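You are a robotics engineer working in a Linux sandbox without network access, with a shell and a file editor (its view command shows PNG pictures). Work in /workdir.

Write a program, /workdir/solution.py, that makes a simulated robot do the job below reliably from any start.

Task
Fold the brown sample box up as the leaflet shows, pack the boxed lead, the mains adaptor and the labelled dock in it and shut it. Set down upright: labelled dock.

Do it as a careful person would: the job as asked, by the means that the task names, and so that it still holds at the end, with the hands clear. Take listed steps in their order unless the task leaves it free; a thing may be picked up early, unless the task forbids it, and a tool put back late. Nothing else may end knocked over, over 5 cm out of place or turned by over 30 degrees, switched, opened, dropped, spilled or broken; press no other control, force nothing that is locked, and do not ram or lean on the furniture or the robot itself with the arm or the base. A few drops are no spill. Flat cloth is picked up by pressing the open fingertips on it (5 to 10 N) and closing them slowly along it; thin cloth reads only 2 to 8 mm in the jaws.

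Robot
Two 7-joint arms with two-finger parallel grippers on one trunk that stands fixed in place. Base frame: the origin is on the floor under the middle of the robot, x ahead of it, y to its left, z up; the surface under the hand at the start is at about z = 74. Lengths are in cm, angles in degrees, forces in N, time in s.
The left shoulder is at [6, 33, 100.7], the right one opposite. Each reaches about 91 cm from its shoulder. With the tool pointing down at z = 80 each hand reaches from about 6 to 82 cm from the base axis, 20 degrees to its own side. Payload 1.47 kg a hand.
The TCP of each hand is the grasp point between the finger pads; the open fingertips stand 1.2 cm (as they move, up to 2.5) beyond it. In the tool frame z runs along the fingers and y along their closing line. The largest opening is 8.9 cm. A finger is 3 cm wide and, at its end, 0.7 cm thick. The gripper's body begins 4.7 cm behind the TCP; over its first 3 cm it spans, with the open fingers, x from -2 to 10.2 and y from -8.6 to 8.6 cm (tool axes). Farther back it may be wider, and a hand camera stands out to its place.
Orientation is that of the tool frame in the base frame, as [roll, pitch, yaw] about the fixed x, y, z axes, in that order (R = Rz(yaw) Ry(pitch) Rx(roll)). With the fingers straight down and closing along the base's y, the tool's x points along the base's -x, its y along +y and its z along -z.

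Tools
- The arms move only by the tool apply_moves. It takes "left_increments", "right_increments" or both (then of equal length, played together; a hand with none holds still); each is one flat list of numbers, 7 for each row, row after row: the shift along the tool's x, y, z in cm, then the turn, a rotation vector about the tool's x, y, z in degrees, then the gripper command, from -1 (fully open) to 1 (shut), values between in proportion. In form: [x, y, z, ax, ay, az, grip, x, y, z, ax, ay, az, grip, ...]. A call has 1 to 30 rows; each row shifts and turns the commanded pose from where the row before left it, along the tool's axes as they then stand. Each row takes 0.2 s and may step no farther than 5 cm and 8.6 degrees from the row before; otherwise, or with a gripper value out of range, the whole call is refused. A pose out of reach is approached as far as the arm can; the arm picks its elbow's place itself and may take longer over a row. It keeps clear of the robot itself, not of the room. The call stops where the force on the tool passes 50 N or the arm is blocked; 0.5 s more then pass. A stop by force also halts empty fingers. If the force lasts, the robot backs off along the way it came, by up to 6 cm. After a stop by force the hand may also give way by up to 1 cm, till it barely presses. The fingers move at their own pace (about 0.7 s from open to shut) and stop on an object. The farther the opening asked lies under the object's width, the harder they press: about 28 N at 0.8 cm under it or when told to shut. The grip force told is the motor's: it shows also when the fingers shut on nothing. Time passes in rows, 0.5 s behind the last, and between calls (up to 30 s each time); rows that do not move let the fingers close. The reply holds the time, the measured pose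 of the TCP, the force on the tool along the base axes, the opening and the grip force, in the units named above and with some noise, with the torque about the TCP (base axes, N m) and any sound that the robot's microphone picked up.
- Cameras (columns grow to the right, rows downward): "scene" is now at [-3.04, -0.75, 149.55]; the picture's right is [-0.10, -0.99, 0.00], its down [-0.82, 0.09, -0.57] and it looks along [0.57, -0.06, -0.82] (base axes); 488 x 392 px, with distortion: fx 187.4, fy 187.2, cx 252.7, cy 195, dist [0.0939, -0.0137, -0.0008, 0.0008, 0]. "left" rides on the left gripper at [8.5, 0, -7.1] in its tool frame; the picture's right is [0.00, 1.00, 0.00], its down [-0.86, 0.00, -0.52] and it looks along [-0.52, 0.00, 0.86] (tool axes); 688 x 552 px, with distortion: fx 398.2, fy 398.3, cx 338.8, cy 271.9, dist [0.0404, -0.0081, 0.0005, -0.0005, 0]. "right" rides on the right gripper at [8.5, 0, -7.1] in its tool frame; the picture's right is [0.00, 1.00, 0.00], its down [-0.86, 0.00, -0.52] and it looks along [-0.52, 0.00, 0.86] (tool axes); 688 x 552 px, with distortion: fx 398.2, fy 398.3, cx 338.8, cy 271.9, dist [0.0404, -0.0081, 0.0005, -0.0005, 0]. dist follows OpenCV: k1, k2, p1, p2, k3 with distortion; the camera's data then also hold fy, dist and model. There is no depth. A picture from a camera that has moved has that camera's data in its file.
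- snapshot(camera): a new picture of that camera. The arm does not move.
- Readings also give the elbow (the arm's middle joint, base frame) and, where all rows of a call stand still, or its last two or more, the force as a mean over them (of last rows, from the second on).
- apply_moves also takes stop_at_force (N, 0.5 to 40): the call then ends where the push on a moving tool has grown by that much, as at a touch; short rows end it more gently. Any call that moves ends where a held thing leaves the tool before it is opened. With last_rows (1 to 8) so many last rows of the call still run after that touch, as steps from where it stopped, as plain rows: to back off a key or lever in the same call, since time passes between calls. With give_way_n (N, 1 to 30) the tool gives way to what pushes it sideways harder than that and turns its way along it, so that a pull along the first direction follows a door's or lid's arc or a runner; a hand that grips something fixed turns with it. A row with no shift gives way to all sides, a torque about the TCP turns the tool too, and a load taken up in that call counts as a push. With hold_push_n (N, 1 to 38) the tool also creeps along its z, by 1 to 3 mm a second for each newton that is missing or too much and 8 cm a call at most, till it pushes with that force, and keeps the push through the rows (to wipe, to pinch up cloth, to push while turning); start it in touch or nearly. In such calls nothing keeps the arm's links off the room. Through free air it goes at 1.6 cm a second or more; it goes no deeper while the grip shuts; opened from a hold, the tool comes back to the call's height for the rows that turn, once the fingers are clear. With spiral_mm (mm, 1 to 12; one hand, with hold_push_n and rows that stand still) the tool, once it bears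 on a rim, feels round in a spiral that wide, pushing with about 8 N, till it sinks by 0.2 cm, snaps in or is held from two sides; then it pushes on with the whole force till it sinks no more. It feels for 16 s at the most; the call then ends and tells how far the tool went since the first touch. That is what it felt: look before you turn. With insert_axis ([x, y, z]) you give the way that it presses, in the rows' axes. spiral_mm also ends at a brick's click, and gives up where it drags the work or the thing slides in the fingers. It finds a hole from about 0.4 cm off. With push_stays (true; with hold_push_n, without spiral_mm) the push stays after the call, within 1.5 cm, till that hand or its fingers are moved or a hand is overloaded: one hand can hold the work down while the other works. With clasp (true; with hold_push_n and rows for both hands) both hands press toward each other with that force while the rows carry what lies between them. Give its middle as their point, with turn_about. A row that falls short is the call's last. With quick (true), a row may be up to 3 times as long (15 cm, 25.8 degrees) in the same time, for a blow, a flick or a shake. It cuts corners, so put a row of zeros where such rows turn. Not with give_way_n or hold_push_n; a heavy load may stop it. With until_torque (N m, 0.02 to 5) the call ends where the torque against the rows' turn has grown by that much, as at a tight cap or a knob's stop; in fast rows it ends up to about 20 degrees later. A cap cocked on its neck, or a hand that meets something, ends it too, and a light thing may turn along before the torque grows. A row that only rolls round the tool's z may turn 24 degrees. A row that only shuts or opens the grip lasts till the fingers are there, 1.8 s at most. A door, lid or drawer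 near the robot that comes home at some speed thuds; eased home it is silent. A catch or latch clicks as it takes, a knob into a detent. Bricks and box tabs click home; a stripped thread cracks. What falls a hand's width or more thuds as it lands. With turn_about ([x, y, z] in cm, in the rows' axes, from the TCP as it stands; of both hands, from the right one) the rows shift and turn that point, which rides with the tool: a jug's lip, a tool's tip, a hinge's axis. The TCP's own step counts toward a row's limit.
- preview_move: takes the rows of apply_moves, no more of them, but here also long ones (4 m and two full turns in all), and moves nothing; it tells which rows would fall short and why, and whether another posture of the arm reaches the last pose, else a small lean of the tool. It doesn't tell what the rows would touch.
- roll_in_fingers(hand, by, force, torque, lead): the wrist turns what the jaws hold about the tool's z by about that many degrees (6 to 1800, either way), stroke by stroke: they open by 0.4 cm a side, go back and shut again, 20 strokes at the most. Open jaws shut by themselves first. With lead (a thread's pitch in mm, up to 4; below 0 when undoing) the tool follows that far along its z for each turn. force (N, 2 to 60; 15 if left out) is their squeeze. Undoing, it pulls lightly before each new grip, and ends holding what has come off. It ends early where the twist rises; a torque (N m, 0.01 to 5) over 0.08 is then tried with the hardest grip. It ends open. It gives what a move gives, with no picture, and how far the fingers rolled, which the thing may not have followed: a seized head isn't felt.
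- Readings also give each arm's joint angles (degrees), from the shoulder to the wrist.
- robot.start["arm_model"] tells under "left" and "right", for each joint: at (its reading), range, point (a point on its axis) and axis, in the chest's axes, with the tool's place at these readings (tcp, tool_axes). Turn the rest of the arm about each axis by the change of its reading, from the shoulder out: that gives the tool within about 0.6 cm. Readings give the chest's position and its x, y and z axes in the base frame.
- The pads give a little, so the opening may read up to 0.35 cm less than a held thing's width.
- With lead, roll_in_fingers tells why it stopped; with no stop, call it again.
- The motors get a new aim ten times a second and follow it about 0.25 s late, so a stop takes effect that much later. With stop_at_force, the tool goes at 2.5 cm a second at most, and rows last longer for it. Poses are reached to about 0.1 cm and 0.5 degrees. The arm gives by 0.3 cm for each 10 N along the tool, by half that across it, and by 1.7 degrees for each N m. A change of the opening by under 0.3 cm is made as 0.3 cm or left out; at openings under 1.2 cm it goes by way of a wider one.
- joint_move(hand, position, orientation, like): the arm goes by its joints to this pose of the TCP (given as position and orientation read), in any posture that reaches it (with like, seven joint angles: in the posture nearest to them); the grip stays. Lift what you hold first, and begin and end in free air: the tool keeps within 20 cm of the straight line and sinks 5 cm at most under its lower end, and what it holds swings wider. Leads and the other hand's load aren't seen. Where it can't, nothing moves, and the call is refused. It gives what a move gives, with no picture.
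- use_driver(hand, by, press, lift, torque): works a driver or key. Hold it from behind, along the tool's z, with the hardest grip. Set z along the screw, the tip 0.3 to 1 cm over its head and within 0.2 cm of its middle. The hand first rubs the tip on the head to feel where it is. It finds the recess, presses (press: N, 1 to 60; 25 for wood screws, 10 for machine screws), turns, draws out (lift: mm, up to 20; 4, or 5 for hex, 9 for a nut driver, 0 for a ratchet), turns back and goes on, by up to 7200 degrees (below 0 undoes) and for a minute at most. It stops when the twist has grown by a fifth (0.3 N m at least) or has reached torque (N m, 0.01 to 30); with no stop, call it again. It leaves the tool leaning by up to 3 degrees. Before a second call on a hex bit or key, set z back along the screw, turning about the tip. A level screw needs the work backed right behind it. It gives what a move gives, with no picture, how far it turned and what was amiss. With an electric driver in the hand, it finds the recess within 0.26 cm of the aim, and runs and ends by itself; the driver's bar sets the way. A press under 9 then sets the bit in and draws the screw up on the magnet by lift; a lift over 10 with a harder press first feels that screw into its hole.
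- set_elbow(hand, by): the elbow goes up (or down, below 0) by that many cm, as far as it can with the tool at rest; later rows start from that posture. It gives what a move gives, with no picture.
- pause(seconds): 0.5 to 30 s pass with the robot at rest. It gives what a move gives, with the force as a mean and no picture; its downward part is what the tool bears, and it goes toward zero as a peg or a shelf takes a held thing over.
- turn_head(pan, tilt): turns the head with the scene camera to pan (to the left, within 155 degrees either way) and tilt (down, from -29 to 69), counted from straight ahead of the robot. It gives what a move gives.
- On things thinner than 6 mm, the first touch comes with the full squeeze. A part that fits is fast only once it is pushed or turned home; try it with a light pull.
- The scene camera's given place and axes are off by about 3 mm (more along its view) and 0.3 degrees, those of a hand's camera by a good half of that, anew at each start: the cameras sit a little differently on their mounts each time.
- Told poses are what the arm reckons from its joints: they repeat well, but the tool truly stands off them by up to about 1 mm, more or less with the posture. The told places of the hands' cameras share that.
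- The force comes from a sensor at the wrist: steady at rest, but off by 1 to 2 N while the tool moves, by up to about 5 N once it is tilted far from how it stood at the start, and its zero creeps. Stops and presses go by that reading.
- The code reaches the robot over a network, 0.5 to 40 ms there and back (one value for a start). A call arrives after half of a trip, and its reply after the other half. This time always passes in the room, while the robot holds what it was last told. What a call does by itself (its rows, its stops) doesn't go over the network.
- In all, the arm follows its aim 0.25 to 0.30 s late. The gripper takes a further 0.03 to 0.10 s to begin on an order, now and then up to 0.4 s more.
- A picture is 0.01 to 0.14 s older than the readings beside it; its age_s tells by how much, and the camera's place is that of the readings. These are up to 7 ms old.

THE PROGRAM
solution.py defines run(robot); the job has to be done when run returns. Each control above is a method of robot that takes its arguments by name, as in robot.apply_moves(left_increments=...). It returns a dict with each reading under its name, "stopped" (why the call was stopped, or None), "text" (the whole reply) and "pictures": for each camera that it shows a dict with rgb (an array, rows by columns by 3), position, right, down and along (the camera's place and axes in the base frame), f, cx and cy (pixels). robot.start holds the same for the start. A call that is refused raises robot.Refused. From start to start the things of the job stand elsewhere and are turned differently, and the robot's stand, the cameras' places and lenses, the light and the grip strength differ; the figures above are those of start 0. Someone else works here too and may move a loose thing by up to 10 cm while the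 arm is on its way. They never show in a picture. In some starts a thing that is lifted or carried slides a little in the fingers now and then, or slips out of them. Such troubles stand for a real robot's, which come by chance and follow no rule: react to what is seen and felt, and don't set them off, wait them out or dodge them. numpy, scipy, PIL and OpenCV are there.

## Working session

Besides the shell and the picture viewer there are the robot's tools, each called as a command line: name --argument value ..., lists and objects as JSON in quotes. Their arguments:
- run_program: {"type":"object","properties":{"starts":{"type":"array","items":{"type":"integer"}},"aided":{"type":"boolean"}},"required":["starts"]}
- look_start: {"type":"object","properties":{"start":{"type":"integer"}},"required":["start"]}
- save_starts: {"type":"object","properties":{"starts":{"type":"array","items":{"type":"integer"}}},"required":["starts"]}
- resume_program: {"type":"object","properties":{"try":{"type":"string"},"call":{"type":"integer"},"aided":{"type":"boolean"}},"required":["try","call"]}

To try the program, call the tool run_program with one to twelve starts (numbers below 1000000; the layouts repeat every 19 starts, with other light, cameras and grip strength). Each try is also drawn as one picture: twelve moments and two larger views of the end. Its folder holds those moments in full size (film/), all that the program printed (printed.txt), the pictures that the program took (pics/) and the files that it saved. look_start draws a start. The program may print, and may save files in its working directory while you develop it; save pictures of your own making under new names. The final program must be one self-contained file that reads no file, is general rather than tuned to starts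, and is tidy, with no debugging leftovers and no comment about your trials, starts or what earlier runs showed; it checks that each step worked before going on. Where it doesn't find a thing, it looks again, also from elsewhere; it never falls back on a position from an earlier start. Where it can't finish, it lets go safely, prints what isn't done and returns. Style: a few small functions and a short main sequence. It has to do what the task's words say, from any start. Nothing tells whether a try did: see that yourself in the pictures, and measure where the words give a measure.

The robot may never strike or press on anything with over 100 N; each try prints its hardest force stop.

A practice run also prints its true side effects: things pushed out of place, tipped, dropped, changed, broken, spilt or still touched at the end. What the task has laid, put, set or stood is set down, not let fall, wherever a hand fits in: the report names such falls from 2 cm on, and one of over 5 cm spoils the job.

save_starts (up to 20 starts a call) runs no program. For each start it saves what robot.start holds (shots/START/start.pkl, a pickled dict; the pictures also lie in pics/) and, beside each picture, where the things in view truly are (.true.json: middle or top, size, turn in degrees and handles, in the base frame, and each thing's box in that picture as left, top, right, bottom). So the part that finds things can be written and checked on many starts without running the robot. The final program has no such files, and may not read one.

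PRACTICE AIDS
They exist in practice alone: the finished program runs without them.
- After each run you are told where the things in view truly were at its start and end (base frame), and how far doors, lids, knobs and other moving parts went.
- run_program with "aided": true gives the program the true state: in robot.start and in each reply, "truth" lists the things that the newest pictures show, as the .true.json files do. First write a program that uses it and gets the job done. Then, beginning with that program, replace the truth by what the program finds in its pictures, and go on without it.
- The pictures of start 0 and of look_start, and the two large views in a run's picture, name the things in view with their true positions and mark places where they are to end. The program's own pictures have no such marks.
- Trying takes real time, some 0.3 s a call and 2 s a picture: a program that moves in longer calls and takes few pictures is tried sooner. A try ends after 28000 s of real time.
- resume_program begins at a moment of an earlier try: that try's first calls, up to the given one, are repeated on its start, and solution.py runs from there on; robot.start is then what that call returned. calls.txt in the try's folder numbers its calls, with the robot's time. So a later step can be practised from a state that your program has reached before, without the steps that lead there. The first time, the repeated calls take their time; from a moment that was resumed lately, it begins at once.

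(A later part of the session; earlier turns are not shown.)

```bash
cd /workdir && ls && cat src/a_geometry.py src/b_vision.py src/c_arms.py
```

```text
cases.pkl
ct.py
dev.py
devlib.py
dry.py
ed.py
exp.py
extra.py
extra_probe.py.txt
extra_shirt.py.txt
it1.py
it2.py
it3.py
it4.py
it5.py
it6.py
it7.py
it8.py
k1.py
k2.py
k3.py
k4.py
k5.py
k6.py
k7.py
kin.py
kt.py
lb.py
lb.txt
lb2.py
lg.sh
lib.py
mk.py
mk.sh
mon.py
old_solution_040.py
ops.py
pics
rf.py
rl.sh
runs
shots
sl.sh
solution.py
sp.py
src
src_067
start0
sub.py
summ.py
t1.py
t2.py
t3.py
t4.py
t5.py
t6.py
t7.py
t8.py
t9.py
v.png
vt.py
"""Fold a flat mailer box, pack a lead, an adaptor and a dock in it and shut it.

Lengths are in cm, angles in degrees, forces in N. Box axes: the origin lies on the table
under the middle of the base, u points to the front wall, v along it and z up.
"""
import contextlib
import re

import cv2
import numpy as np
from scipy.spatial.transform import Rotation

TABLE = 74.0
X, Y, Z = np.eye(3)
HALF = 0.15                     # half the card's thickness
FLOOR = 0.35                    # height of the floors of the tray and of the box
# size: foot, top and height; squeeze: how far under its width it is gripped; place: u and the distance beyond the box's middle
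ITEMS = {
    "boxed lead": dict(colour="blue", size=((7.7, 4.5), (7.7, 4.5), 2.0), width=4.6, squeeze=0.5, place=(0.0, 3.9)),
    "mains adaptor": dict(colour="white", size=((3.9, 3.2), (4.3, 3.5), 2.6), width=3.8, squeeze=1.2, place=(3.6, -3.8)),
    "labelled dock": dict(colour="black", size=((6.3, 4.0), (5.5, 2.5), 4.8), width=4.3, length=6.4, squeeze=1.2, place=(-3.3, -3.8)),
}


class Trouble(Exception):
    """A step did not work."""


# ---------------------------------------------------------------- geometry

def cs(angle):
    return np.array([np.cos(np.radians(angle)), np.sin(np.radians(angle))])


def rot(axis, angle):
    return Rotation.from_rotvec(np.multiply(axis, angle), degrees=True).as_matrix()


def down(camera):
    """Tool axes with the fingers straight down and the hand camera toward `camera`."""
    return np.c_[camera, np.cross(camera, Z), -Z]


def wrap(angle):
    return (angle + 180) % 360 - 180


def mirrored(half):
    return half + [(u, -v) for u, v in half[::-1]]


def blank_panels():
    """name: (parent, point on its crease, outward direction, outline), all as the card lies flat."""
    panels = {
        "base": (None, (-8.65, 0), X, mirrored([(-8.65, 11.15), (8.65, 11.15)])),
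        "front": ("base", (8.65, 0), X, mirrored([(8.65, 11.3), (14.95, 11.3)])),
        "top": ("front", (14.95, 0), X, mirrored([(14.95, 10.9), (15.68, 10.9)])),
        "inner": ("top", (15.68, 0), X, mirrored([(15.68, 10.9), (21.8, 10.6), (21.8, 7.7), (22.05, 7.6),
                                                  (22.05, 4.6), (21.8, 4.5)])),
        "back": ("base", (-8.65, 0), -X, mirrored([(-8.65, 11.2), (-14.95, 11.2)])),
        "lid": ("back", (-14.95, 0), -X, mirrored([(-14.95, 10.7), (-31.26, 10.7)])),
        "flap": ("lid", (-31.26, 0), -X, mirrored([(-31.26, 10.2), (-36.7, 9.1)])),
    }
    wing = [(0.7, 0), (0.95, 1.15), (1.65, 2.3), (3.0, 3.4), (6.7, 5.55), (13.55, 5.55), (15.6, 0)]
    ear = [(8.32, 11.45), (14.3, 11.45), (14.3, 16.25), (12.35, 17.3), (8.32, 17.3)]
    for s in (1, -1):
        side = [(-8.32, 11.15), (8.32, 11.15), (8.32, 17.5), (-8.32, 17.5)]
        panels["side", s] = ("base", (0, s * 11.15), s * Y, [(u, s * v) for u, v in side])
        panels["wing", s] = ("lid", (0, s * 10.7), s * Y, [(-14.95 - a, s * (10.7 + d)) for a, d in wing])
        for e in (1, -1):
            panels["ear", e, s] = (("side", s), (e * 8.32, 0), e * X, [(e * u, s * v) for u, v in ear])
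    return panels


PANELS = blank_panels()


def placed(state):
    """The origin and the axes of the thing that `state` describes."""
    return np.array([state["x"], state["y"], TABLE]), rot(Z, state["yaw"])


def box_solids(state):
    """Each panel as a slab: the corners of its two faces, in the base frame."""
    frames, solids = {None: placed(state)}, []
    for name, (parent, crease, outward, outline) in PANELS.items():
        origin, axes = frames[parent]
        pivot, bend = np.array([*crease, HALF]), rot(np.cross(outward, Z), state[name])
        origin, axes = frames[name] = origin + axes @ (pivot - bend @ pivot), axes @ bend
        solids.append(origin + np.array([[(u, v, z) for u, v in outline] for z in (0, 2 * HALF)]) @ axes.T)
    return solids


def item_solids(state):
    """An item as one block, from the length and width of its foot and top and its height. Fallen, its top points along x."""
    origin, axes = placed(state)
    foot, top, height = state["size"]
    corners = np.array([(1, 1), (1, -1), (-1, -1), (-1, 1)]) / 2
    faces = np.array([np.c_[corners * foot, [-height / 2] * 4], np.c_[corners * top, [height / 2] * 4]])
    if state["fallen"]:
        faces = faces @ (rot(Y, 99) @ rot(Z, 90)).T
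    return [origin + (faces + (FLOOR - faces[..., 2].min()) * Z) @ axes.T]

# ---------------------------------------------------------------- vision

MAP_CORNER, MAP_STEP, MAP_SIZE = np.array([8.0, -62.0]), 0.125, (740, 1140)
MOUNT_ERROR = {"scene": (0.3,) * 3 + (0.3,) * 3, "left": (0.2,) * 3 + (0.2,) * 3, "right": (0.2,) * 3 + (0.2,) * 3}


def colour_classes(rgb, mat_pixels):
    """Masks by colour, judged against the blue mat so that light and colour cast drop out."""
    r, g, b = np.log(rgb + 4).transpose(2, 0, 1)
    mat_r, mat_g, mat_b = np.log(np.median(mat_pixels, axis=0) + 4)
    warm, green = r - b - (mat_r - mat_b), g - (r + b) / 2 - (mat_g - (mat_r + mat_b) / 2)
    level = np.log(rgb.max(2) + 4) - mat_b
    return {"mat": warm < 0.35,
            "card": (warm > 1.08) & (warm < 1.8) & (abs(green + 0.04) < 0.15),
            "yellow": (warm > 1.0) & (green > 0.1),
            "cool": warm < 1.08,
            "blue": warm < 0.8,
            "teal": (warm < 0.75) & (level > -0.45) & (cv2.GaussianBlur(green + 0.17 * warm, (0, 0), 1.5) > 0.035),
            "white": (abs(warm - 0.9) < 0.17) & (level > -0.2),
            "dim": level < -0.55,
            "black": (warm > 0.55) & (level < -0.7)}


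def tidied(mask, line, gap):
    """The mask without lines and gaps under these widths, in pixels."""
    disc = lambda size: cv2.getStructuringElement(cv2.MORPH_ELLIPSE, (size, size))
    return cv2.morphologyEx(cv2.morphologyEx(np.uint8(mask), cv2.MORPH_OPEN, disc(line)), cv2.MORPH_CLOSE, disc(gap))


def patches(mask, least, most):
    """The connected parts of a mask with an area between these, in square cm."""
    count, labels, boxes, _ = cv2.connectedComponentsWithStats(np.uint8(mask), connectivity=4)
    return [labels == i for i in range(1, count) if least < boxes[i, 4] * MAP_STEP ** 2 < most]


def hull(mask):
    corners = cv2.findNonZero(np.uint8(mask))
    canvas = np.zeros(mask.shape, np.uint8)
    return (canvas if corners is None else cv2.fillConvexPoly(canvas, cv2.convexHull(corners), 1)) > 0


class View:
    """A picture laid flat on the table, where every outline is a shadow cast from the camera."""

    def __init__(self, camera, picture):
        self.camera, self.eye = camera, np.array(picture["position"], float)
        self.axes = np.array([picture[k] for k in ("right", "down", "along")], float)
        self.f = picture["f"]
        lens = np.array([[self.f, 0, picture["cx"]], [0, picture.get("fy", self.f), picture["cy"]], [0, 0, 1]])
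        rgb = np.ascontiguousarray(picture["rgb"], np.float32)
        rgb = cv2.undistort(cv2.GaussianBlur(rgb, (0, 0), 0.7), lens, np.array(picture.get("dist", [0.0] * 5), float))
        to_camera = self.axes @ np.c_[MAP_STEP * X, MAP_STEP * Y, np.array([*MAP_CORNER, TABLE]) - self.eye]
        self.rgb = cv2.warpPerspective(rgb, lens @ to_camera, MAP_SIZE, flags=cv2.INTER_LINEAR | cv2.WARP_INVERSE_MAP)
        rows, columns = np.ogrid[:MAP_SIZE[1], :MAP_SIZE[0]]
        seen = (to_camera[2, 0] * columns + to_camera[2, 1] * rows + to_camera[2, 2] > 5) & (self.rgb.max(2) > 12)
        blue = rgb[rgb[..., 2] > 1.5 * rgb[..., 0] + 6]
        classes = colour_classes(self.rgb, blue if len(blue) > 200 else [(55, 90, 120)])
        self.mask = {name: (mask & seen).astype(np.float32) for name, mask in classes.items()}
        self.warmth = self.rgb[..., 0] - self.rgb[..., 2]

    def shadow(self, points, state):
        """Map pixels of points, allowing for how the camera really sits on its mount."""
        error = np.array([state[self.camera, i] for i in range(6)]).reshape(2, 3) @ self.axes
        rays = (points - self.eye - error[0]) @ rot(error[1], 1)
        drop = np.maximum(-rays[..., 2:], 1.0)
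        return (self.eye[:2] + rays[..., :2] * (self.eye[2] - TABLE) / drop - MAP_CORNER) / MAP_STEP

    def silhouette(self, solids, state):
        canvas = np.zeros(MAP_SIZE[::-1], np.uint8)
        for solid in solids:
            faces = np.round(16 * self.shadow(solid, state)).astype(np.int32)
            rims = np.stack([faces[0], np.roll(faces[0], 1, 0), np.roll(faces[1], 1, 0), faces[1]], 1)
            for polygon in (*faces, *rims):
                cv2.fillPoly(canvas, [polygon], 1, shift=4)
        return canvas

    def evidence(self):
        return self.mask["card"] - self.mask["mat"]


def sample(image, pixels):
    pixels = pixels.astype(np.float32)
    return cv2.remap(image, pixels[..., 0], pixels[..., 1], cv2.INTER_LINEAR)


def edge_segments(solids):
    return np.concatenate([np.stack([face, np.roll(face, 1, 0)], 1) for solid in solids for face in solid])


def outline_points(view, solids, state):
    """Points on the model's outline: their segment, their place along it, their pixel and the outward normal."""
    segments = edge_segments(solids)
    counts = np.round(np.linalg.norm(segments[:, 1] - segments[:, 0], axis=1) / 0.8).astype(int)
    index = np.repeat(np.arange(len(counts)), counts)
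    share = np.concatenate([(np.arange(n) + 0.5) / max(n, 1) for n in counts])[:, None]
    start, step = segments[index, 0], segments[index, 1] - segments[index, 0]
    pixel = view.shadow(start + share * step, state)
    tangent = view.shadow(start + (share + 0.01) * step, state) - pixel
    normal = tangent[:, ::-1] * (1, -1) / (np.linalg.norm(tangent, axis=1, keepdims=True) + 1e-9)
    cover = sample(view.silhouette(solids, state).astype(np.float32),
                   pixel[:, None] + np.array([-5, -1.2, 1.2, 5])[:, None] * normal[:, None])
    drop = (cover[:, :2] - cover[:, 2:]).sum(1)
    keep = abs(drop) > 1.6
    return index[keep], share[keep], pixel[keep], (normal * np.sign(drop)[:, None])[keep]


def edge_offsets(view, pixel, normal, span):
    """How many pixels along each normal the card gives way to the mat; nan where it doesn't."""
    gap = int(np.ceil(2.2 * (view.eye[2] - TABLE) / view.f / MAP_STEP))
    steps = np.arange(-span - gap - 3, span + gap + 4)
    line = pixel[:, None] + steps[:, None] * normal[:, None]
    card, mat, warmth = (sample(image, line) for image in (view.mask["card"], view.mask["mat"], view.warmth))
    centres, band = np.flatnonzero(abs(steps) <= span), np.arange(gap + 1, gap + 4)
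    clear = np.minimum(card[:, centres[:, None] - band].mean(2), mat[:, centres[:, None] + band].mean(2))
    slope = warmth[:, centres - 1] - warmth[:, centres + 1]
    best = centres[np.argmax((clear > 0.7) * slope, axis=1)]
    rows = np.arange(len(pixel))
    window = warmth[rows[:, None], best[:, None] + np.arange(-gap - 2, gap + 3)]
    inside = (window - window[:, -1:]) / np.maximum(window[:, :1] - window[:, -1:], 1)
    offsets = steps[best] + np.clip(inside, 0, 1).sum(1) - gap - 2.5
    return np.where(clear[rows, best - centres[0]] > 0.7, offsets, np.nan)


def refine(views, state, spread):
    """Fit the entries of `state` named in `spread` to the card's edges. Gives the length of edge that fits."""
    keys, sigma = list(spread), np.array(list(spread.values()), float)
    prior = np.array([state[k] for k in keys])
    for span in (14, 10, 6, 4, 3, 3):
        solids = box_solids(state)
        nudged = [{**state, k: state[k] + 0.02} for k in keys]
        models = [edge_segments(box_solids(s)) for s in nudged]
        slopes, misses, fitted = [np.diag(1 / sigma)], [(prior - [state[k] for k in keys]) / sigma], 0
        for view in views:
            index, share, pixel, normal = outline_points(view, solids, state)
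            if not len(index):
                continue
            offset = edge_offsets(view, pixel, normal, span)
            moved = [view.shadow(m[index, 0] * (1 - share) + m[index, 1] * share, s) for m, s in zip(models, nudged)]
            slope = np.einsum("kij,ij->ik", np.array(moved) - pixel, normal) / 0.02
            distance = np.hypot(np.linalg.norm(pixel * MAP_STEP + MAP_CORNER - view.eye[:2], axis=1), view.eye[2] - TABLE)
            weight = 1 / (1 + (2 * offset / span) ** 2) / (1 + 2 * distance / view.f / MAP_STEP)
            found = ~np.isnan(offset)
            slopes.append((slope * weight[:, None])[found])
            misses.append((offset * weight)[found])
            fitted += 0.8 * np.sum(abs(offset[found]) < 2)
        change = np.linalg.lstsq(np.vstack(slopes), np.concatenate(misses), rcond=None)[0]
        for key, step in zip(keys, change):
            state[key] += step
    return fitted


def search_pose(view, evidence, model, state, turns, scale=0.25):
    """Search the whole table for the model's silhouette. Gives the share of it that the evidence bears out."""
    shrink = lambda image: cv2.resize(image, None, fx=scale, fy=scale, interpolation=cv2.INTER_AREA)
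    margin, best = 40, (-np.inf,)
    evidence = cv2.copyMakeBorder(shrink(evidence), *[margin] * 4, cv2.BORDER_CONSTANT)
    for yaw in state["yaw"] + np.array(turns):
        shape = view.silhouette(model({**state, "yaw": yaw}), state)
        halo = cv2.dilate(shape, np.ones((23, 23), np.uint8))
        left, top, width, height = cv2.boundingRect(halo)
        if min(width, height) < 24:
            return 0
        template = shrink((2 * shape.astype(np.float32) - halo)[top:top + height, left:left + width])
        _, score, _, at = cv2.minMaxLoc(cv2.matchTemplate(evidence, template, cv2.TM_CCORR))
        shift = ((np.array(at) - margin) / scale - (left, top)) * MAP_STEP
        best = max(best, (score / scale ** 2 / shape.sum(), yaw, *shift))
    state.update(x=state["x"] + best[2], y=state["y"] + best[3], yaw=wrap(best[1]))
    return best[0]


def search_box(view, state, postures, turns):
    """The place and the posture in which the box best matches a view."""
    def search(posture):
        found = {**state, **posture}
        search_pose(view, evidence, box_solids, found, turns)
        return search_pose(view, evidence, box_solids, found, range(-6, 7, 2)) * view.silhouette(box_solids(found), found).sum(), found
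    evidence = view.evidence()
    return max(map(search, postures or [{}]), key=lambda result: result[0])[1]


def fit_box(views, state, doubts, free=()):
    """Change over to crease angles from each list in `doubts` where they match clearly better, and refine."""
    evidence = [view.evidence() for view in views]

    def score(shape):
        solids = box_solids({**state, **shape})
        return sum(e[v.silhouette(solids, state) > 0].sum() for v, e in zip(views, evidence))
    for shapes in doubts:
        state.update(max([{}, *shapes], key=lambda shape: score(shape) - 150 * bool(shape)))
    spread = {"x": 2, "y": 2, "yaw": 5, **{name: 6 for name in PANELS if state[name]}, **dict(free)}
    fitted, missing = refine(views, state, spread), 0
    for view in views:
        _, _, pixel, normal = outline_points(view, box_solids(state), state)
        if len(pixel):
            missing += 0.8 * sample(view.mask["mat"], (pixel - 6 * normal)[None]).sum()
    return fitted > 30 and missing < 0.12 * fitted


def loose_patches(view, state, without):
    """The outlines of things on the table or the box that are neither mat nor tray nor card, nor mainly of the colour `without`."""
    mask = {name: image > 0 for name, image in view.mask.items()}
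    union = lambda parts: np.any([*parts, np.zeros_like(mask["mat"])], axis=0)
    tray = union(map(hull, patches(tidied(mask["yellow"], 3, 9), 40, np.inf)))
    open_mat = union(patches(mask["mat"] & ~tray, 70, np.inf))
    loose = tidied((mask["cool"] | mask["dim"] & tray) & (~open_mat | mask["teal"]), 3, 9)
    loose[tidied(tidied(mask[without] & loose, 1, 7), 21, 1) > 0] = 0
    table = hull(tidied(open_mat | tray, 25, 1) | view.silhouette(box_solids(state), state))
    return [loose & cv2.dilate(np.uint8(patch), np.ones((7, 7))) > 0
            for patch in patches(tidied(loose, 15, 1), 9, 110) if table[patch].mean() > 0.9]


def fit_item(view, state, item):
    """Where the item best matches a patch of its colour, and how well (0 to 1)."""
    best = item, 0
    for patch in loose_patches(view, state, "white" if item["colour"] == "black" else "black"):
        if view.mask[item["colour"]][patch].mean() > (0.25 if item["fallen"] else 0.45):
            found = {**state, **item}
            for turns, scale in ((range(0, 180, 30), 0.25), (range(0, 360 if item["fallen"] else 180, 9), 0.5), (range(-6, 7, 2), 1)):
                search_pose(view, patch.astype(np.float32), item_solids, found, turns, scale)
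            shape = view.silhouette(item_solids(found), found) > 0
            best = max(best, (found, (shape & patch).sum() / (shape | patch).sum()), key=lambda result: result[1])
    return best


def shows_label(view, state):
    """Whether the red print of the label, which is on the dock's top, faces the camera."""
    r, g, b = np.log(view.rgb[view.silhouette(item_solids(state), state) > 0] + 4).T
    redness = (r + b) / 2 - g
    return np.sum((redness > np.median(redness) + 0.05) & (g > np.median(g) + 0.35)) * MAP_STEP ** 2 > 0.06


def cloth_reach(view, state):
    """The u up to which a cloth covers an end of the blank; None if it is bare."""
    covered = tidied(view.silhouette(box_solids(state), state) * (view.mask["cool"] > view.mask["mat"]), 27, 1)
    covered[:, :int((40 - MAP_CORNER[0]) / MAP_STEP)] = 0
    if covered.sum() * MAP_STEP ** 2 < 15:
        return None
    places = np.argwhere(covered)[:, ::-1] * MAP_STEP + MAP_CORNER
    return min((places - (state["x"], state["y"])) @ cs(state["yaw"]), key=abs)


def table_marks(view):
    """The x of the table's near edge, the tray's middle and the y of its left end."""
    mat_columns = np.flatnonzero(view.mask["mat"].mean(0) > 0.25)
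    if not len(mat_columns):
        return None
    yellow = view.mask["yellow"][:, mat_columns[0]:mat_columns[0] + int(44 / MAP_STEP)]
    count, _, boxes, middles = cv2.connectedComponentsWithStats(tidied(yellow, 5, 45))
    if count < 2 or boxes[1:, 4].max() * MAP_STEP ** 2 < 80:
        return None
    tray = 1 + np.argmax(boxes[1:, 4])
    edge = MAP_CORNER[0] + mat_columns[0] * MAP_STEP
    return edge, middles[tray] * MAP_STEP + (edge, MAP_CORNER[1]), MAP_CORNER[1] + (boxes[tray, 1] + boxes[tray, 3]) * MAP_STEP


def new_state():
    state = dict.fromkeys([*PANELS, *((camera, i) for camera in MOUNT_ERROR for i in range(6))], 0.0)
    return {**state, "x": 50.0, "y": 22.0, "yaw": 0.0}


# ---------------------------------------------------------------- arms

OPEN = 8.89
CLEAR = TABLE + 18              # height of the TCP at which a hand may travel
SHOULDER = {"left": (6, 33, 100.7), "right": (6, -33, 100.7)}
PARK = {"left": ((40, 58, 102), (-36, 0, 0, 90, 0, 85, -36)), "right": ((54, -31, 102), (2, 3, 0, 105, 0, 70, 2))}


def reach(opening):
    """How far the fingertips stand beyond the TCP."""
    return np.sqrt(5.5 ** 2 - (3.5465 - (OPEN - opening) / 2) ** 2) - 2.99


def moved(pose, shift=0, turn=np.eye(3), pivot=0):
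    """A pose (position, axes, opening) turned about a pivot and shifted."""
    return pivot + shift + turn @ (pose[0] - pivot), turn @ pose[1], pose[2]


def opened(pose, opening):
    return pose[0], pose[1], opening


def backed(pose, distance):
    return moved(pose, -distance * pose[1][:, 2])


def within_reach(hand, pose):
    """The pose, drawn toward the shoulder as far as the arm's length demands."""
    x, y, z = pose[0] - 25 * pose[1][:, 2] - SHOULDER[hand]
    return moved(pose, np.array([x, y, 0]) * min(np.sqrt((70.5 ** 2 - z ** 2) / (x ** 2 + y ** 2)) - 1, 0))


def between(start, end, share):
    turn = Rotation.from_matrix(start[1].T @ end[1]).as_rotvec()
    axes = start[1] @ Rotation.from_rotvec(share * turn).as_matrix()
    return start[0] + share * (end[0] - start[0]), axes, start[2] + share * (end[2] - start[2])


def increment(start, end):
    turn = Rotation.from_matrix(start[1].T @ end[1]).as_rotvec(degrees=True)
    return np.r_[start[1].T @ (end[0] - start[0]), turn, np.clip(1 - 2 * end[2] / OPEN, -1, 1)]


class Arms:
    """Moves the hands through poses in the base frame."""

    def __init__(self, robot):
        self.robot, self.reading, self.clicked = robot, dict(robot.start), False
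        self.aim = {hand: (*self.measured(hand), OPEN) for hand in PARK}

    def call(self, control, **arguments):
        try:
            reply = getattr(self.robot, control)(**arguments)
        except self.robot.Refused as refusal:
            raise Trouble(f"{control} was refused: {refusal}") from None
        self.reading = {**{k: v for k, v in self.reading.items() if "mean" not in k}, **reply}
        self.clicked |= bool(re.search("heard:.*click", reply["text"]))
        return reply

    def measured(self, hand):
        axes = Rotation.from_euler("xyz", self.reading[hand + "_orientation"], degrees=True).as_matrix()
        return np.array(self.reading[hand + "_position"], float), axes

    def force(self, hand):
        return np.array(self.reading.get(hand + "_mean force", self.reading[hand + "_force"]), float)

    def holds(self, hand):
        return self.reading[hand + "_finger_force"] > 5 and self.reading[hand + "_opening"] > 0.15

    def sync(self, *hands):
        for hand in hands:
            self.aim[hand] = (*self.measured(hand), self.aim[hand][2])

    def correct(self, hand):
        """In free air, take over the measured place or axes where they are clearly off the aim."""
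        aim, (position, axes) = self.aim[hand], self.measured(hand)
        shift, turn = np.linalg.norm(increment(aim, (position, axes, 0))[:6].reshape(2, 3), axis=1)
        self.aim[hand] = position if shift > 0.15 else aim[0], axes if turn > 0.45 else aim[1], aim[2]

    def rows(self, frames, step, turn):
        rows, last = [], self.aim
        for frame in frames:
            sizes = [abs(increment(last[hand], pose)) for hand, pose in frame.items()]
            count = int(max(max(np.linalg.norm(s[:3]) / step, np.linalg.norm(s[3:6]) / turn) for s in sizes) - 1e-6) + 1
            rows += [{hand: between(last[hand], pose, (i + 1) / count) for hand, pose in frame.items()} for i in range(count)]
            last = frame
        return rows

    def play(self, frames, step=3.0, turn=8.0, settle=0, carrying=False, **options):
        """Go through frames ({hand: pose}). True where the touch asked for in the options ended the move."""
        rows = self.rows(frames + frames[-1:] * settle, step, turn)
        while rows:
            hands, poses = list(rows[0]), [self.aim] + rows[:30]
            increments = {hand + "_increments": np.ravel([increment(a[hand], b[hand]) for a, b in zip(poses, poses[1:])]).tolist()
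                          for hand in hands}
            reply = self.call("apply_moves", **increments, **options)
            stopped, short = reply["stopped"] or "", re.search(".*out of reach.*", reply["text"])
            row = re.search(r"row (\d+)", stopped)
            done = min(int(row[1]) if row else 30, len(rows), 30)
            self.aim.update(rows[done - 1])
            rows = rows[done:]
            if stopped or short or "hold_push_n" in options:
                self.sync(*hands)
            if "as much as was asked" in stopped:
                return True
            if short or stopped and (carrying or "left the tool" not in stopped):
                raise Trouble(stopped or short[0])
            if stopped:
                rows = self.rows(rows or [poses[-1]], step, turn)
        return False

    def move(self, hand, *poses, **options):
        return self.play([{hand: pose} for pose in poses], **options)

    def grip(self, hand, opening):
        self.move(hand, opened(self.aim[hand], opening), settle=3)

    def rise(self, hand, height=CLEAR):
        pose, lift = self.aim[hand], height - self.aim[hand][0][2]
        if lift > 2:
            self.move(hand, moved(pose, lift / 2 * Z), within_reach(hand, moved(pose, lift * Z)), settle=1)
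            self.correct(hand)

    def travel(self, hand, goal):
        """Up, across and down; a wide turn goes by way of the camera pointing ahead."""
        self.rise(hand)
        start = self.aim[hand]
        over = within_reach(hand, moved(goal, max(start[0][2] - goal[0][2], CLEAR - goal[0][2], 0) * Z))
        via = [((start[0] + over[0]) / 2, down(X), goal[2])] if start[1][:, 0] @ goal[1][:, 0] < -0.3 else []
        self.move(hand, *via, over, goal, step=4, settle=1)
        self.correct(hand)

    def swing(self, hand, pose, posture):
        """Go by the joints, in the posture nearest to the given one."""
        angles = Rotation.from_matrix(pose[1]).as_euler("xyz", degrees=True)
        self.call("joint_move", hand=hand, position=pose[0].tolist(), orientation=angles.tolist(), like=list(map(float, posture)))
        self.aim[hand] = (*pose[:2], self.aim[hand][2])
        self.correct(hand)

    def straddle(self, hand, pose, approach=6.5):
        """Slide the open fingers over an edge of the card."""
        self.travel(hand, backed(pose, approach))
        if self.move(hand, pose, step=0.5, stop_at_force=8):
            raise Trouble("the fingers came down on the card")

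    def press(self, hand, pose, force):
        """Set the fingertips down on what lies just under `pose` and leave them pushing straight down."""
        self.travel(hand, moved(pose, 7 * Z))
        self.move(hand, pose, step=0.5, stop_at_force=10)
        if self.measured(hand)[0][2] > pose[0][2] + 1.5:
            raise Trouble("something is in the fingers' way")
        self.move(hand, self.aim[hand], settle=7 + 8 * (force > 30), hold_push_n=force, push_stays=True, insert_axis=(-self.aim[hand][1][2]).tolist())

    def park(self, *hands):
        for hand in hands:
            if self.holds(hand):
                self.grip(hand, min(self.reading[hand + "_opening"] + 2, OPEN))
            self.rise(hand)
        for hand in hands:
            position, posture = PARK[hand]
            if np.linalg.norm(self.aim[hand][0] - position) > 2:
                self.rise(hand, position[2] - 4)
                self.swing(hand, (np.array(position, float), down(X)), posture)
```

```bash
cd /workdir && cat src/d_job.py src/e_steps.py
```

```text
# ---------------------------------------------------------------- the robot at the box

class Job(Arms):
    """The arms together with what is known of the box and the table."""

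    def __init__(self, robot):
        super().__init__(robot)
        self.state, self.shapes, self.postures = new_state(), [], []
        self.edge = self.tray = self.tray_end = None

    @property
    def far(self):
        """The sign of v on the side of the box away from the robot."""
        return -np.sign(self.state["yaw"])

    def hand(self, end):
        """The hand at the front (1) or back (-1) end of the box."""
        return "left" if end * self.state["yaw"] > 0 else "right"

    def end(self, hand):
        return 1 if hand == self.hand(1) else -1

    def point(self, point):
        origin, box = placed(self.state)
        return origin + box @ point

    def axis(self, direction):
        return placed(self.state)[1] @ direction

    def pose(self, point, axes, opening=0.0, spot=(0, 0, 0)):
        """The pose that puts `spot` (tool axes, from the middle of the fingertips) at `point` (box axes)."""
        axes = self.axis(axes)
        return self.point(point) - axes @ (spot + reach(opening) * Z), axes, opening

    def finger(self, u, z, lean=0, opening=0.0, forward=0.0):
        """On the centre line, the jaws closing along u, the wrist leaning toward the front."""
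        return self.pose((u, 0, z), rot(Y, lean) @ down(self.far * Y), opening, (0, self.far * forward, 0))

    def view(self, camera):
        view = View(camera, self.call("snapshot", camera=camera)["pictures"][camera])
        view.mask["card"][:, :int(((self.edge or 9) - MAP_CORNER[0]) / MAP_STEP)] = 0
        return view

    def above(self, hand, u, camera=None):
        camera = self.end(hand) * X if camera is None else camera
        self.travel(hand, within_reach(hand, self.pose((u, 0, 24), down(camera))))
        return self.view(hand)

    def fits(self, *views, free=()):
        """Fit the box to the views, trying the shapes that it may have now; a bad fit changes nothing."""
        state = dict(self.state)
        good = fit_box(views, state, [self.postures, self.shapes], free)
        self.state.update(state if good else {})
        return good

    def check(self, *views, free=()):
        if not self.fits(*views, free=free):
            raise Trouble("the box is not where it was")

    def confirm(self):
        """Make sure from the head's camera that nothing has moved the box."""
        state = dict(self.state)
        if not fit_box([self.view("scene")], state, []) or np.linalg.norm(placed(state)[0] - placed(self.state)[0]) > 1.3:
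            raise Trouble("the box is not where it was")

    def look(self, hand, u, camera=None):
        """Measure the box from a hand above it and from the head."""
        self.check(self.above(hand, u, camera), self.view("scene"))

    def survey(self):
        """With the hands out of the way, search the whole table for the box and the tray."""
        self.park("left", "right")
        for pan, tilt in ((8, 55), (25, 50), (-10, 60)):
            self.call("turn_head", pan=pan, tilt=tilt)
            view = self.view("scene")
            self.state = search_box(view, self.state, self.postures, range(0, 360, 5) if self.edge is None else range(-40, 41, 5))
            marks = table_marks(view)
            if marks and self.fits(view):
                self.edge, self.tray, self.tray_end = marks
                return
        raise Trouble("the box or the tray is not to be seen")

    def insist(self, action, tries=3):
        """Repeat an action till it tells that its result shows; after trouble, find the box anew."""
        for attempt in range(tries):
            try:
                if action(attempt):
                    return
                trouble = Trouble("it does not stay as it should")
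            except Trouble as error:
                trouble = error
                self.survey()
                self.play([{hand: opened(self.aim[hand], OPEN) for hand in PARK}], settle=3)
            print("Not yet:", trouble)
        raise trouble

    def station(self, name):
        """Where the middle of the base is to lie, so that the hands reach and the card stays off the tray."""
        lid_to_tray = self.state["yaw"] > 0
        near = max(48, self.edge + 21.5)
        y = max(25, self.tray_end + 40) if lid_to_tray else max(21, self.tray_end + 26)
        lid_x, pack_x = max(43.5 if lid_to_tray else 47, self.edge + 19.5), max(43, self.edge + 7)
        lid_y, pack_y = (y + 3.5, max(64 - pack_x, self.tray_end + 34)) if lid_to_tray else (self.tray_end + 18,) * 2
        return np.array({"near": (near, y), "work": (min(near, 53, self.edge + 24), y), "lid": (lid_x, lid_y), "pack": (pack_x, pack_y),
                         "aside": (pack_x, self.tray[1] + (66 if lid_to_tray else 42))}[name])

    def astray(self, station, slack=1):
        """The shift and the turn that would bring the box to a station; None if it is there."""
        shift = np.r_[self.station(station) - (self.state["x"], self.state["y"]), 0]
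        turn = 90 * np.sign(self.state["yaw"]) - self.state["yaw"]
        return (shift, turn) if max(abs(shift[0]) / 1.4, abs(shift[1]) / 2, abs(turn) / 4) > slack else None

    def drag(self, hands, shift, turn, **options):
        middle = self.point((0, 0, 0))
        frames = [{hand: moved(self.aim[hand], share * shift, rot(Z, share * turn), middle) for hand in hands}
                  for share in np.linspace(0, 1, 7)[1:]]
        self.play(frames, step=0.7, turn=2, settle=1, **options)
        self.state.update(x=middle[0] + shift[0], y=middle[1] + shift[1], yaw=self.state["yaw"] + turn)

    def touch(self, end):
        """Press on one end of the card, as far out as the hand reaches and the table bears it."""
        def overreach(u):
            place = self.point((u, 0, 0))[:2]
            return max(self.edge + 4 - place[0], 0) + max(np.linalg.norm(place - SHOULDER[self.hand(end)][:2]) - 64, 0)
        places = (-34, -29, -24, -19) if end < 0 else (19, 12, 5, -2) if self.state["front"] < 5 else (-2,)
        self.pin(self.hand(end), self.finger(min(places, key=overreach), 0.8, 15 * end), 12)

    def slide_to(self, station, slack=1):
        """Draw the card over the table, a fingertip on each of its ends."""
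        for _ in range(4):
            if not (way := self.astray(station, slack)):
                return
            self.touch(1)
            self.touch(-1)
            self.confirm()
            self.drag(PARK, *way, hold_push_n=12)
            self.survey()
        raise Trouble("the card does not slide to its place")

    def tipped(self, pose, angle):
        """A pose turned about the crease of the back wall, as the base rises."""
        return moved(pose, turn=rot(self.axis(Y), -angle), pivot=self.point((-8.65, 0, HALF)))

    def take_front_wall(self):
        """Pinch the double front wall with the left hand and set the base flat."""
        self.park("right")
        self.look("left", 5 * self.end("left"))
        grip, tilt = self.finger(8.3, 2.5, opening=3.5), self.state["base"]
        self.straddle("left", self.tipped(grip, tilt))
        self.grip("left", 0.3)
        if not 0.5 < self.reading["left_opening"] < 1.6:
            raise Trouble("the front wall is not in the fingers")
        self.move("left", *[self.tipped(opened(grip, 0.3), angle) for angle in np.linspace(tilt, 0, 5)], step=1.5)
        self.state["base"] = 0

    def carry_to(self, station, flat=False):
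        """Move the standing box by its front wall."""
        for _ in range(3):
            if not self.astray(station) and not (flat and self.state["base"] > 2):
                return
            self.take_front_wall()
            if way := self.astray(station):
                self.drag(["left"], *way)
            self.grip("left", 3)
            self.survey()
        raise Trouble("the box does not come to its place")

    def pin(self, hand, pose, force):
        """Press with one hand, the other making room first."""
        other = self.hand(-self.end(hand))
        if self.end(other) * self.axis(X) @ (self.aim[other][0] - pose[0]) < 18:
            self.park(other)
        self.press(hand, pose, force)

    def hold(self, hand, u, force, v=0):
        """Pin the card to the table, leaning away from the other hand."""
        end = self.end(hand)
        self.pin(hand, self.pose((u, v, 0.7), rot(Y, 30 * end) @ down(end * X), spot=(1.6, 0, 0)), force)


class Panel:
    """A panel that lies on the table, worked by the back of the shut fingers."""

    def __init__(self, job, hand, crease, outward, length):
        self.job, self.hand, self.crease, self.outward, self.length = job, hand, np.array([*crease, 0]), outward, length
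        self.axes = down(job.end(hand) * X if outward[1] else job.far * Y)
        self.back = -0.6 * np.sign(self.axes[:, 1] @ outward) * Y

    def at(self, r, z):
        return self.job.pose(self.crease + r * self.outward + z * Z, self.axes, spot=self.back)

    def arc(self, angle):
        """The pose that holds the panel at this angle: by its edge while it is low, later by its face."""
        if angle < 90:
            r, z = self.length * cs(angle)
            return self.at(r + HALF + 0.3, max(0.5, z - 2.4))
        return self.at(*((0, HALF) + min(5, self.length - 0.6) * cs(angle) + HALF * cs(angle - 90)))

    def corner(self, side):
        position, axes, _ = self.job.aim[self.hand]
        return position + axes @ (self.back + 1.6 * side * X + reach(0) * Z)

    def prise(self, push=10):
        """Push on the edge, rock the finger so that a corner gets under it, and lift till the crease gives."""
        job, hand = self.job, self.hand
        outward, along = job.axis(self.outward), job.axis(self.axes[:, 0])
        swivel = np.cross(along, outward)
        corner = job.point(self.crease + (self.length + 0.9) * self.outward) - 1.6 * along
        start = moved(self.at(self.length + 0.9, 0.5), turn=rot(swivel, 5), pivot=corner)
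        job.travel(hand, moved(start, 7 * Z))
        if job.move(hand, start, step=0.5, stop_at_force=8):
            raise Trouble("something is in the fingers' way")
        job.move(hand, start, settle=1)
        zero = job.force(hand)
        on_table = {"hold_push_n": float(np.clip(4 + zero[2], 1, 8))}
        job.move(hand, moved(start, -0.4 * Z), step=0.15, settle=1)
        job.move(hand, job.aim[hand], settle=3, **on_table)
        for stroke in range(8):
            felt = job.force(hand) - zero
            lack = push - (felt @ outward - 0.4 * felt[2])
            if lack < 1.5:
                break
            job.move(hand, moved(job.aim[hand], -(min(0.6, 0.06 * lack) if stroke else 0.9) * outward), step=0.1, settle=1, **on_table)
        job.move(hand, moved(job.aim[hand], 0.1 * Z, rot(np.cross(Z, along), 10), self.corner(1)), turn=2.5)
        job.move(hand, moved(job.aim[hand], 0.1 * Z + 0.25 * outward, rot(swivel, -10), self.corner(-1)), turn=2.5)
        first = np.degrees(0.6 / self.length)
        shifts = [self.length * (cs(angle) - cs(first)) @ np.array([outward, Z]) for angle in np.linspace(first, 53, 16)[1:]]
        job.move(hand, *[moved(job.aim[hand], shift) for shift in shifts], step=0.6)
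        job.move(hand, moved(job.aim[hand], 4 * outward), step=1, settle=1)
        job.correct(hand)

    def sweep(self, top):
        """Get behind the lifted edge and push the panel up to `top`."""
        job, hand = self.job, self.hand
        job.travel(hand, self.at(self.length + 1, 1.2))
        job.move(hand, *map(self.arc, np.arange(25, top, 5)), self.arc(top), step=1, settle=2)

    def fold(self, top):
        """Bend the panel past where it is to rest, let the crease take, and draw the finger off."""
        self.sweep(top)
        self.job.call("pause", seconds=5)
        self.job.move(self.hand, *map(self.arc, np.linspace(top, 90, 4)), self.at(2, 6), self.at(2, 11), step=2)


# ---------------------------------------------------------------- folding

def uncover(job):
    """If a cloth lies over an end of the blank, draw the blank from under it, unless the cloth comes along."""
    covered = cloth_reach(job.view("scene"), job.state)
    while covered is not None:
        end = -np.sign(covered)
        job.press(job.hand(end), job.finger(12 if end > 0 else -22, 0.6, 6 * end), 12)
        job.drag([job.hand(end)], 4 * end * job.axis(X), 0, hold_push_n=15)
        job.survey()
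        before, covered = covered, cloth_reach(job.view("scene"), job.state)
        if covered is not None and abs(covered) < abs(before) + 2.5:
            raise Trouble("a cloth is caught on the card and does not slide off it")


def find_box(job):
    """Find the blank, lay it along the table's edge and learn from it how the cameras sit."""
    def action(_):
        job.slide_to("near")
        views = [job.view("scene")]
        for hand, u in zip(PARK, (2, -22) if job.state["yaw"] > 0 else (-14, 14)):
            views += [job.above(hand, u, camera) for camera in (X, job.far * Y, -X)]
            job.park(hand)
        job.check(*views, free={(camera, i): error for camera in MOUNT_ERROR for i, error in enumerate(MOUNT_ERROR[camera])})
        return True
    job.survey()
    uncover(job)
    job.insist(action)


def bend(job, name, panel, prepare, top, wanted, along=()):
    """Prise a flat panel up and fold it, farther each time, till it rests at the wanted angle."""
    def action(attempt):
        prepare()
        job.look(panel.hand, panel.crease[0])
        if job.state[name] < 10:
            panel.prise()
        panel.fold(top + min(2 * max(wanted + 2 - job.state[name], 0), 8) * (job.state[name] > 45))
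        job.look(panel.hand, panel.crease[0])
        return job.state[name] >= wanted - 2 * attempt
    job.shapes = [{name: angle, **{other: -15 * (angle > 70) for other in along}} for angle in (0, 20, 40, 55, 70, 80, 90)]
    job.insist(action, 4)


def fold_sides(job):
    end = job.end("left")
    for s, station in ((-job.far, "near"), (job.far, "work")):
        def prepare():
            job.slide_to(station)
            job.hold("right", -5 * end, 26)
        panel = Panel(job, "left", (3 * end, 11.15 * s), s * Y, 6.35)
        bend(job, ("side", s), panel, prepare, 160, 85, [("ear", e, s) for e in (1, -1)])


def fold_ear(job, e, s, station):
    """Take an ear between the fingers from above and swing it in."""
    def fork(angle, height, opening):
        """The farther the swing, the more the fingers lean in, or the ear would lever its side wall out."""
        swing = np.clip((angle - 40) / 80, 0, 1)
        up, lean = (np.array([0, *(cs(job.state["side", s] * (1 - swing) + end * swing) * (s, 1))]) for end in (90, 97))
        tip = (8.32 * e, 11.15 * s, HALF) + 4 * rot(up, -e * s * angle) @ (e * X) + height * up
        camera = -s * job.far * rot(lean, -e * s * angle) @ (e * X)
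        return job.pose(tip, np.c_[camera, np.cross(camera, lean), -lean], opening)

    def action(_):
        job.slide_to(station, 1.5)
        job.hold("right", -28 if job.state["yaw"] > 0 else 20, 15, -6 * s)
        job.look("left", 5 * e, e * X)
        angle = min(job.state["ear", e, s], 60)
        job.straddle("left", fork(angle, 3.5, 5.5), 5.5)
        job.move("left", fork(angle, 3.5, 0.6), settle=4)
        job.move("left", *[fork(a, 3.5, 0.6) for a in np.linspace(angle, 145, 22)], settle=2)
        job.call("pause", seconds=6)
        job.move("left", *[fork(a, 3.5, 0.6) for a in np.linspace(145, 83, 9)], fork(83, 3.5, 2), fork(83, 11, 2), step=2)
        job.state["ear", e, s] = 83
        job.look("left", 5 * e, e * X)
        return job.state["ear", e, s] > 60
    job.shapes = [{("ear", e, s): angle} for angle in (83, *range(-50, 40, 8))]
    job.insist(action)


def fold_ears(job):
    for s, station in ((job.far, "work"), (-job.far, "near")):
        for e in (job.end("left"), job.end("right")):
            fold_ear(job, e, s, station)


def roll_inner_wall(job, hand):
    """With one finger outside the front wall, roll the inner wall down with the other."""
    def outside(angle):
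        return job.finger(*((8.65, HALF) + 5.1 * cs(angle) + HALF * cs(angle - 90)), 48, 8.8, 4.4)

    def rolled(angle):
        (u, z), lean = (7.9, 6.4) + (4 + (angle - 180) / 33) * cs(angle) + HALF * cs(angle - 90), (245 - angle) / 3.3
        opening = (8.9 - u) / cs(lean)[0]
        return job.finger(8.9, z - opening * cs(lean)[1], lean, opening, opening / 2)

    start = min(job.state["front"], 60) - 12
    job.travel(hand, backed(outside(start), 9))
    job.move(hand, outside(start), step=1.5)
    over = [job.finger(8.95, 5.1, lean, 5.8, 2.9) for lean in (48, 48, 48, 48, 30)]
    job.move(hand, *map(outside, np.linspace(start, 88, 12)), *over, step=0.5, turn=3, settle=1)
    jammed = job.move(hand, *map(rolled, range(180, 246, 5)), step=0.2, turn=2, settle=1, stop_at_force=18)
    if jammed or job.reading[hand + "_opening"] > 4.8:
        raise Trouble("the inner wall catches on the ears")


def press_tabs(job, hand):
    """Pinch the double wall low down, leaning out a while to lift the tabs over the floor, and press them home with the palm."""
    def slanted(z, opening):
        return job.pose((8.3, 2 * job.far, z), rot(X, 30 * job.far) @ down(job.far * Y), opening)

    stages = ((3.0, 0), (2.5, 4), (2.0, 8), (1.5, 11), (1.2, 5), (0.9, 0))
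    pinch = [opened(job.finger(8.85, 0.9, lean, opening, opening / 2), max(opening - 0.9, 0)) for opening, lean in stages]
    job.move(hand, *pinch, step=0.08, turn=1, settle=8)
    job.grip(hand, 0.95)
    job.move(hand, job.finger(8.35, 2.6, 0, 0.95), slanted(2.4, 0.95), step=0.5, turn=4, settle=1)
    job.move(hand, slanted(1.7, 0.95), slanted(1.7, 0.45), step=0.3, settle=3)
    for _ in range(16):
        if job.clicked:
            break
        force, along = job.force(hand), job.axis(Y)
        shift = 0.04 * (force @ along) * along - np.clip((43 - np.linalg.norm(force)) / 45, 0, 0.4) * Z
        job.move(hand, moved(job.aim[hand], shift), step=0.15, settle=2)
    job.move(hand, slanted(1.7, 0.45), slanted(1.7, 3), settle=3)


def seat_wall_top(job):
    job.pin(job.hand(1), job.finger(7.9, 7.3), 38)
    job.rise(job.hand(1))


def fold_front(job):
    hand = job.hand(1)
    panel = Panel(job, hand, (8.65, 0), X, 12.95)

    def prepare():
        job.slide_to("work", 3)
        job.hold(job.hand(-1), -4, 24)
        job.look(hand, 14)

    def raise_wall(_):
        prepare()
        if job.state["front"] < 5:
            panel.prise()
        panel.sweep(80)
        circle = [job.finger(*((8.6, 6.6) + 5 * cs(angle))) for angle in range(90, 227, 8)]
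        job.move(hand, *circle, step=0.4, settle=10, stop_at_force=20)
        reached = np.argmin([np.linalg.norm(pose[0] - job.aim[hand][0]) for pose in circle])
        job.move(hand, *circle[reached::-2], job.finger(14, 13), step=1.5)
        job.look(hand, 14)
        return job.state["front"] > 35 and job.state["top"] + job.state["inner"] > 55

    def roll(attempt):
        if attempt:
            prepare()
        if job.state["front"] < 80:
            roll_inner_wall(job, hand)
        else:
            job.straddle(hand, job.finger(8.95, 2.5, 0, 3.2, 1.6))
        press_tabs(job, hand)
        job.look(hand, 8)
        return job.state["front"] > 80 and (job.clicked or attempt > 2)

    stages = ((0, 0, 0), (10, 5, 0), (45, 8, 4), (52, 31, 55), (52, 37, 70), (90, 80, 100))
    job.shapes = [dict(zip(("front", "top", "inner"), angles)) for angles in stages]
    job.insist(raise_wall)
    job.clicked = False
    job.insist(roll, 4)
    seat_wall_top(job)
    job.state.update(front=90, top=90, inner=90)


def fold_back(job):
    """Tip the box back by its front wall, so that the table bends the back wall up."""
    def action(_):
        job.take_front_wall()
        tipped = [job.tipped(job.aim["left"], angle) for angle in range(0, 81, 5)]
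        job.move("left", *tipped, step=1.5)
        job.call("pause", seconds=4)
        job.move("left", *tipped[::-1], step=1.5, settle=1)
        job.grip("left", 3)
        job.survey()
        return job.state["back"] > 6
    job.shapes = []
    job.postures = [{"base": tipped * angle, "back": angle} for tipped in (0, 1) for angle in (0.1, 6, 12, 18, 25, 33)]
    job.insist(action)


def bend_lid(job):
    """Bend the flap and the wings while the front hand pins the lid."""
    def pin(station, u, lean):
        job.carry_to(station)
        job.pin(job.hand(1), job.finger(u, 0.8, lean), 25)

    hand = job.hand(-1)
    bend(job, "flap", Panel(job, hand, (-31.26, 0), -X, 5.44), lambda: pin("lid", -23, 40), 102, 52)
    for s, station in ((-job.far, "lid"), (job.far, "pack")):
        bend(job, ("wing", s), Panel(job, hand, (-25.2, 10.7 * s), s * Y, 5.6), lambda: pin(station, -17.5, 25), 158, 87)
```

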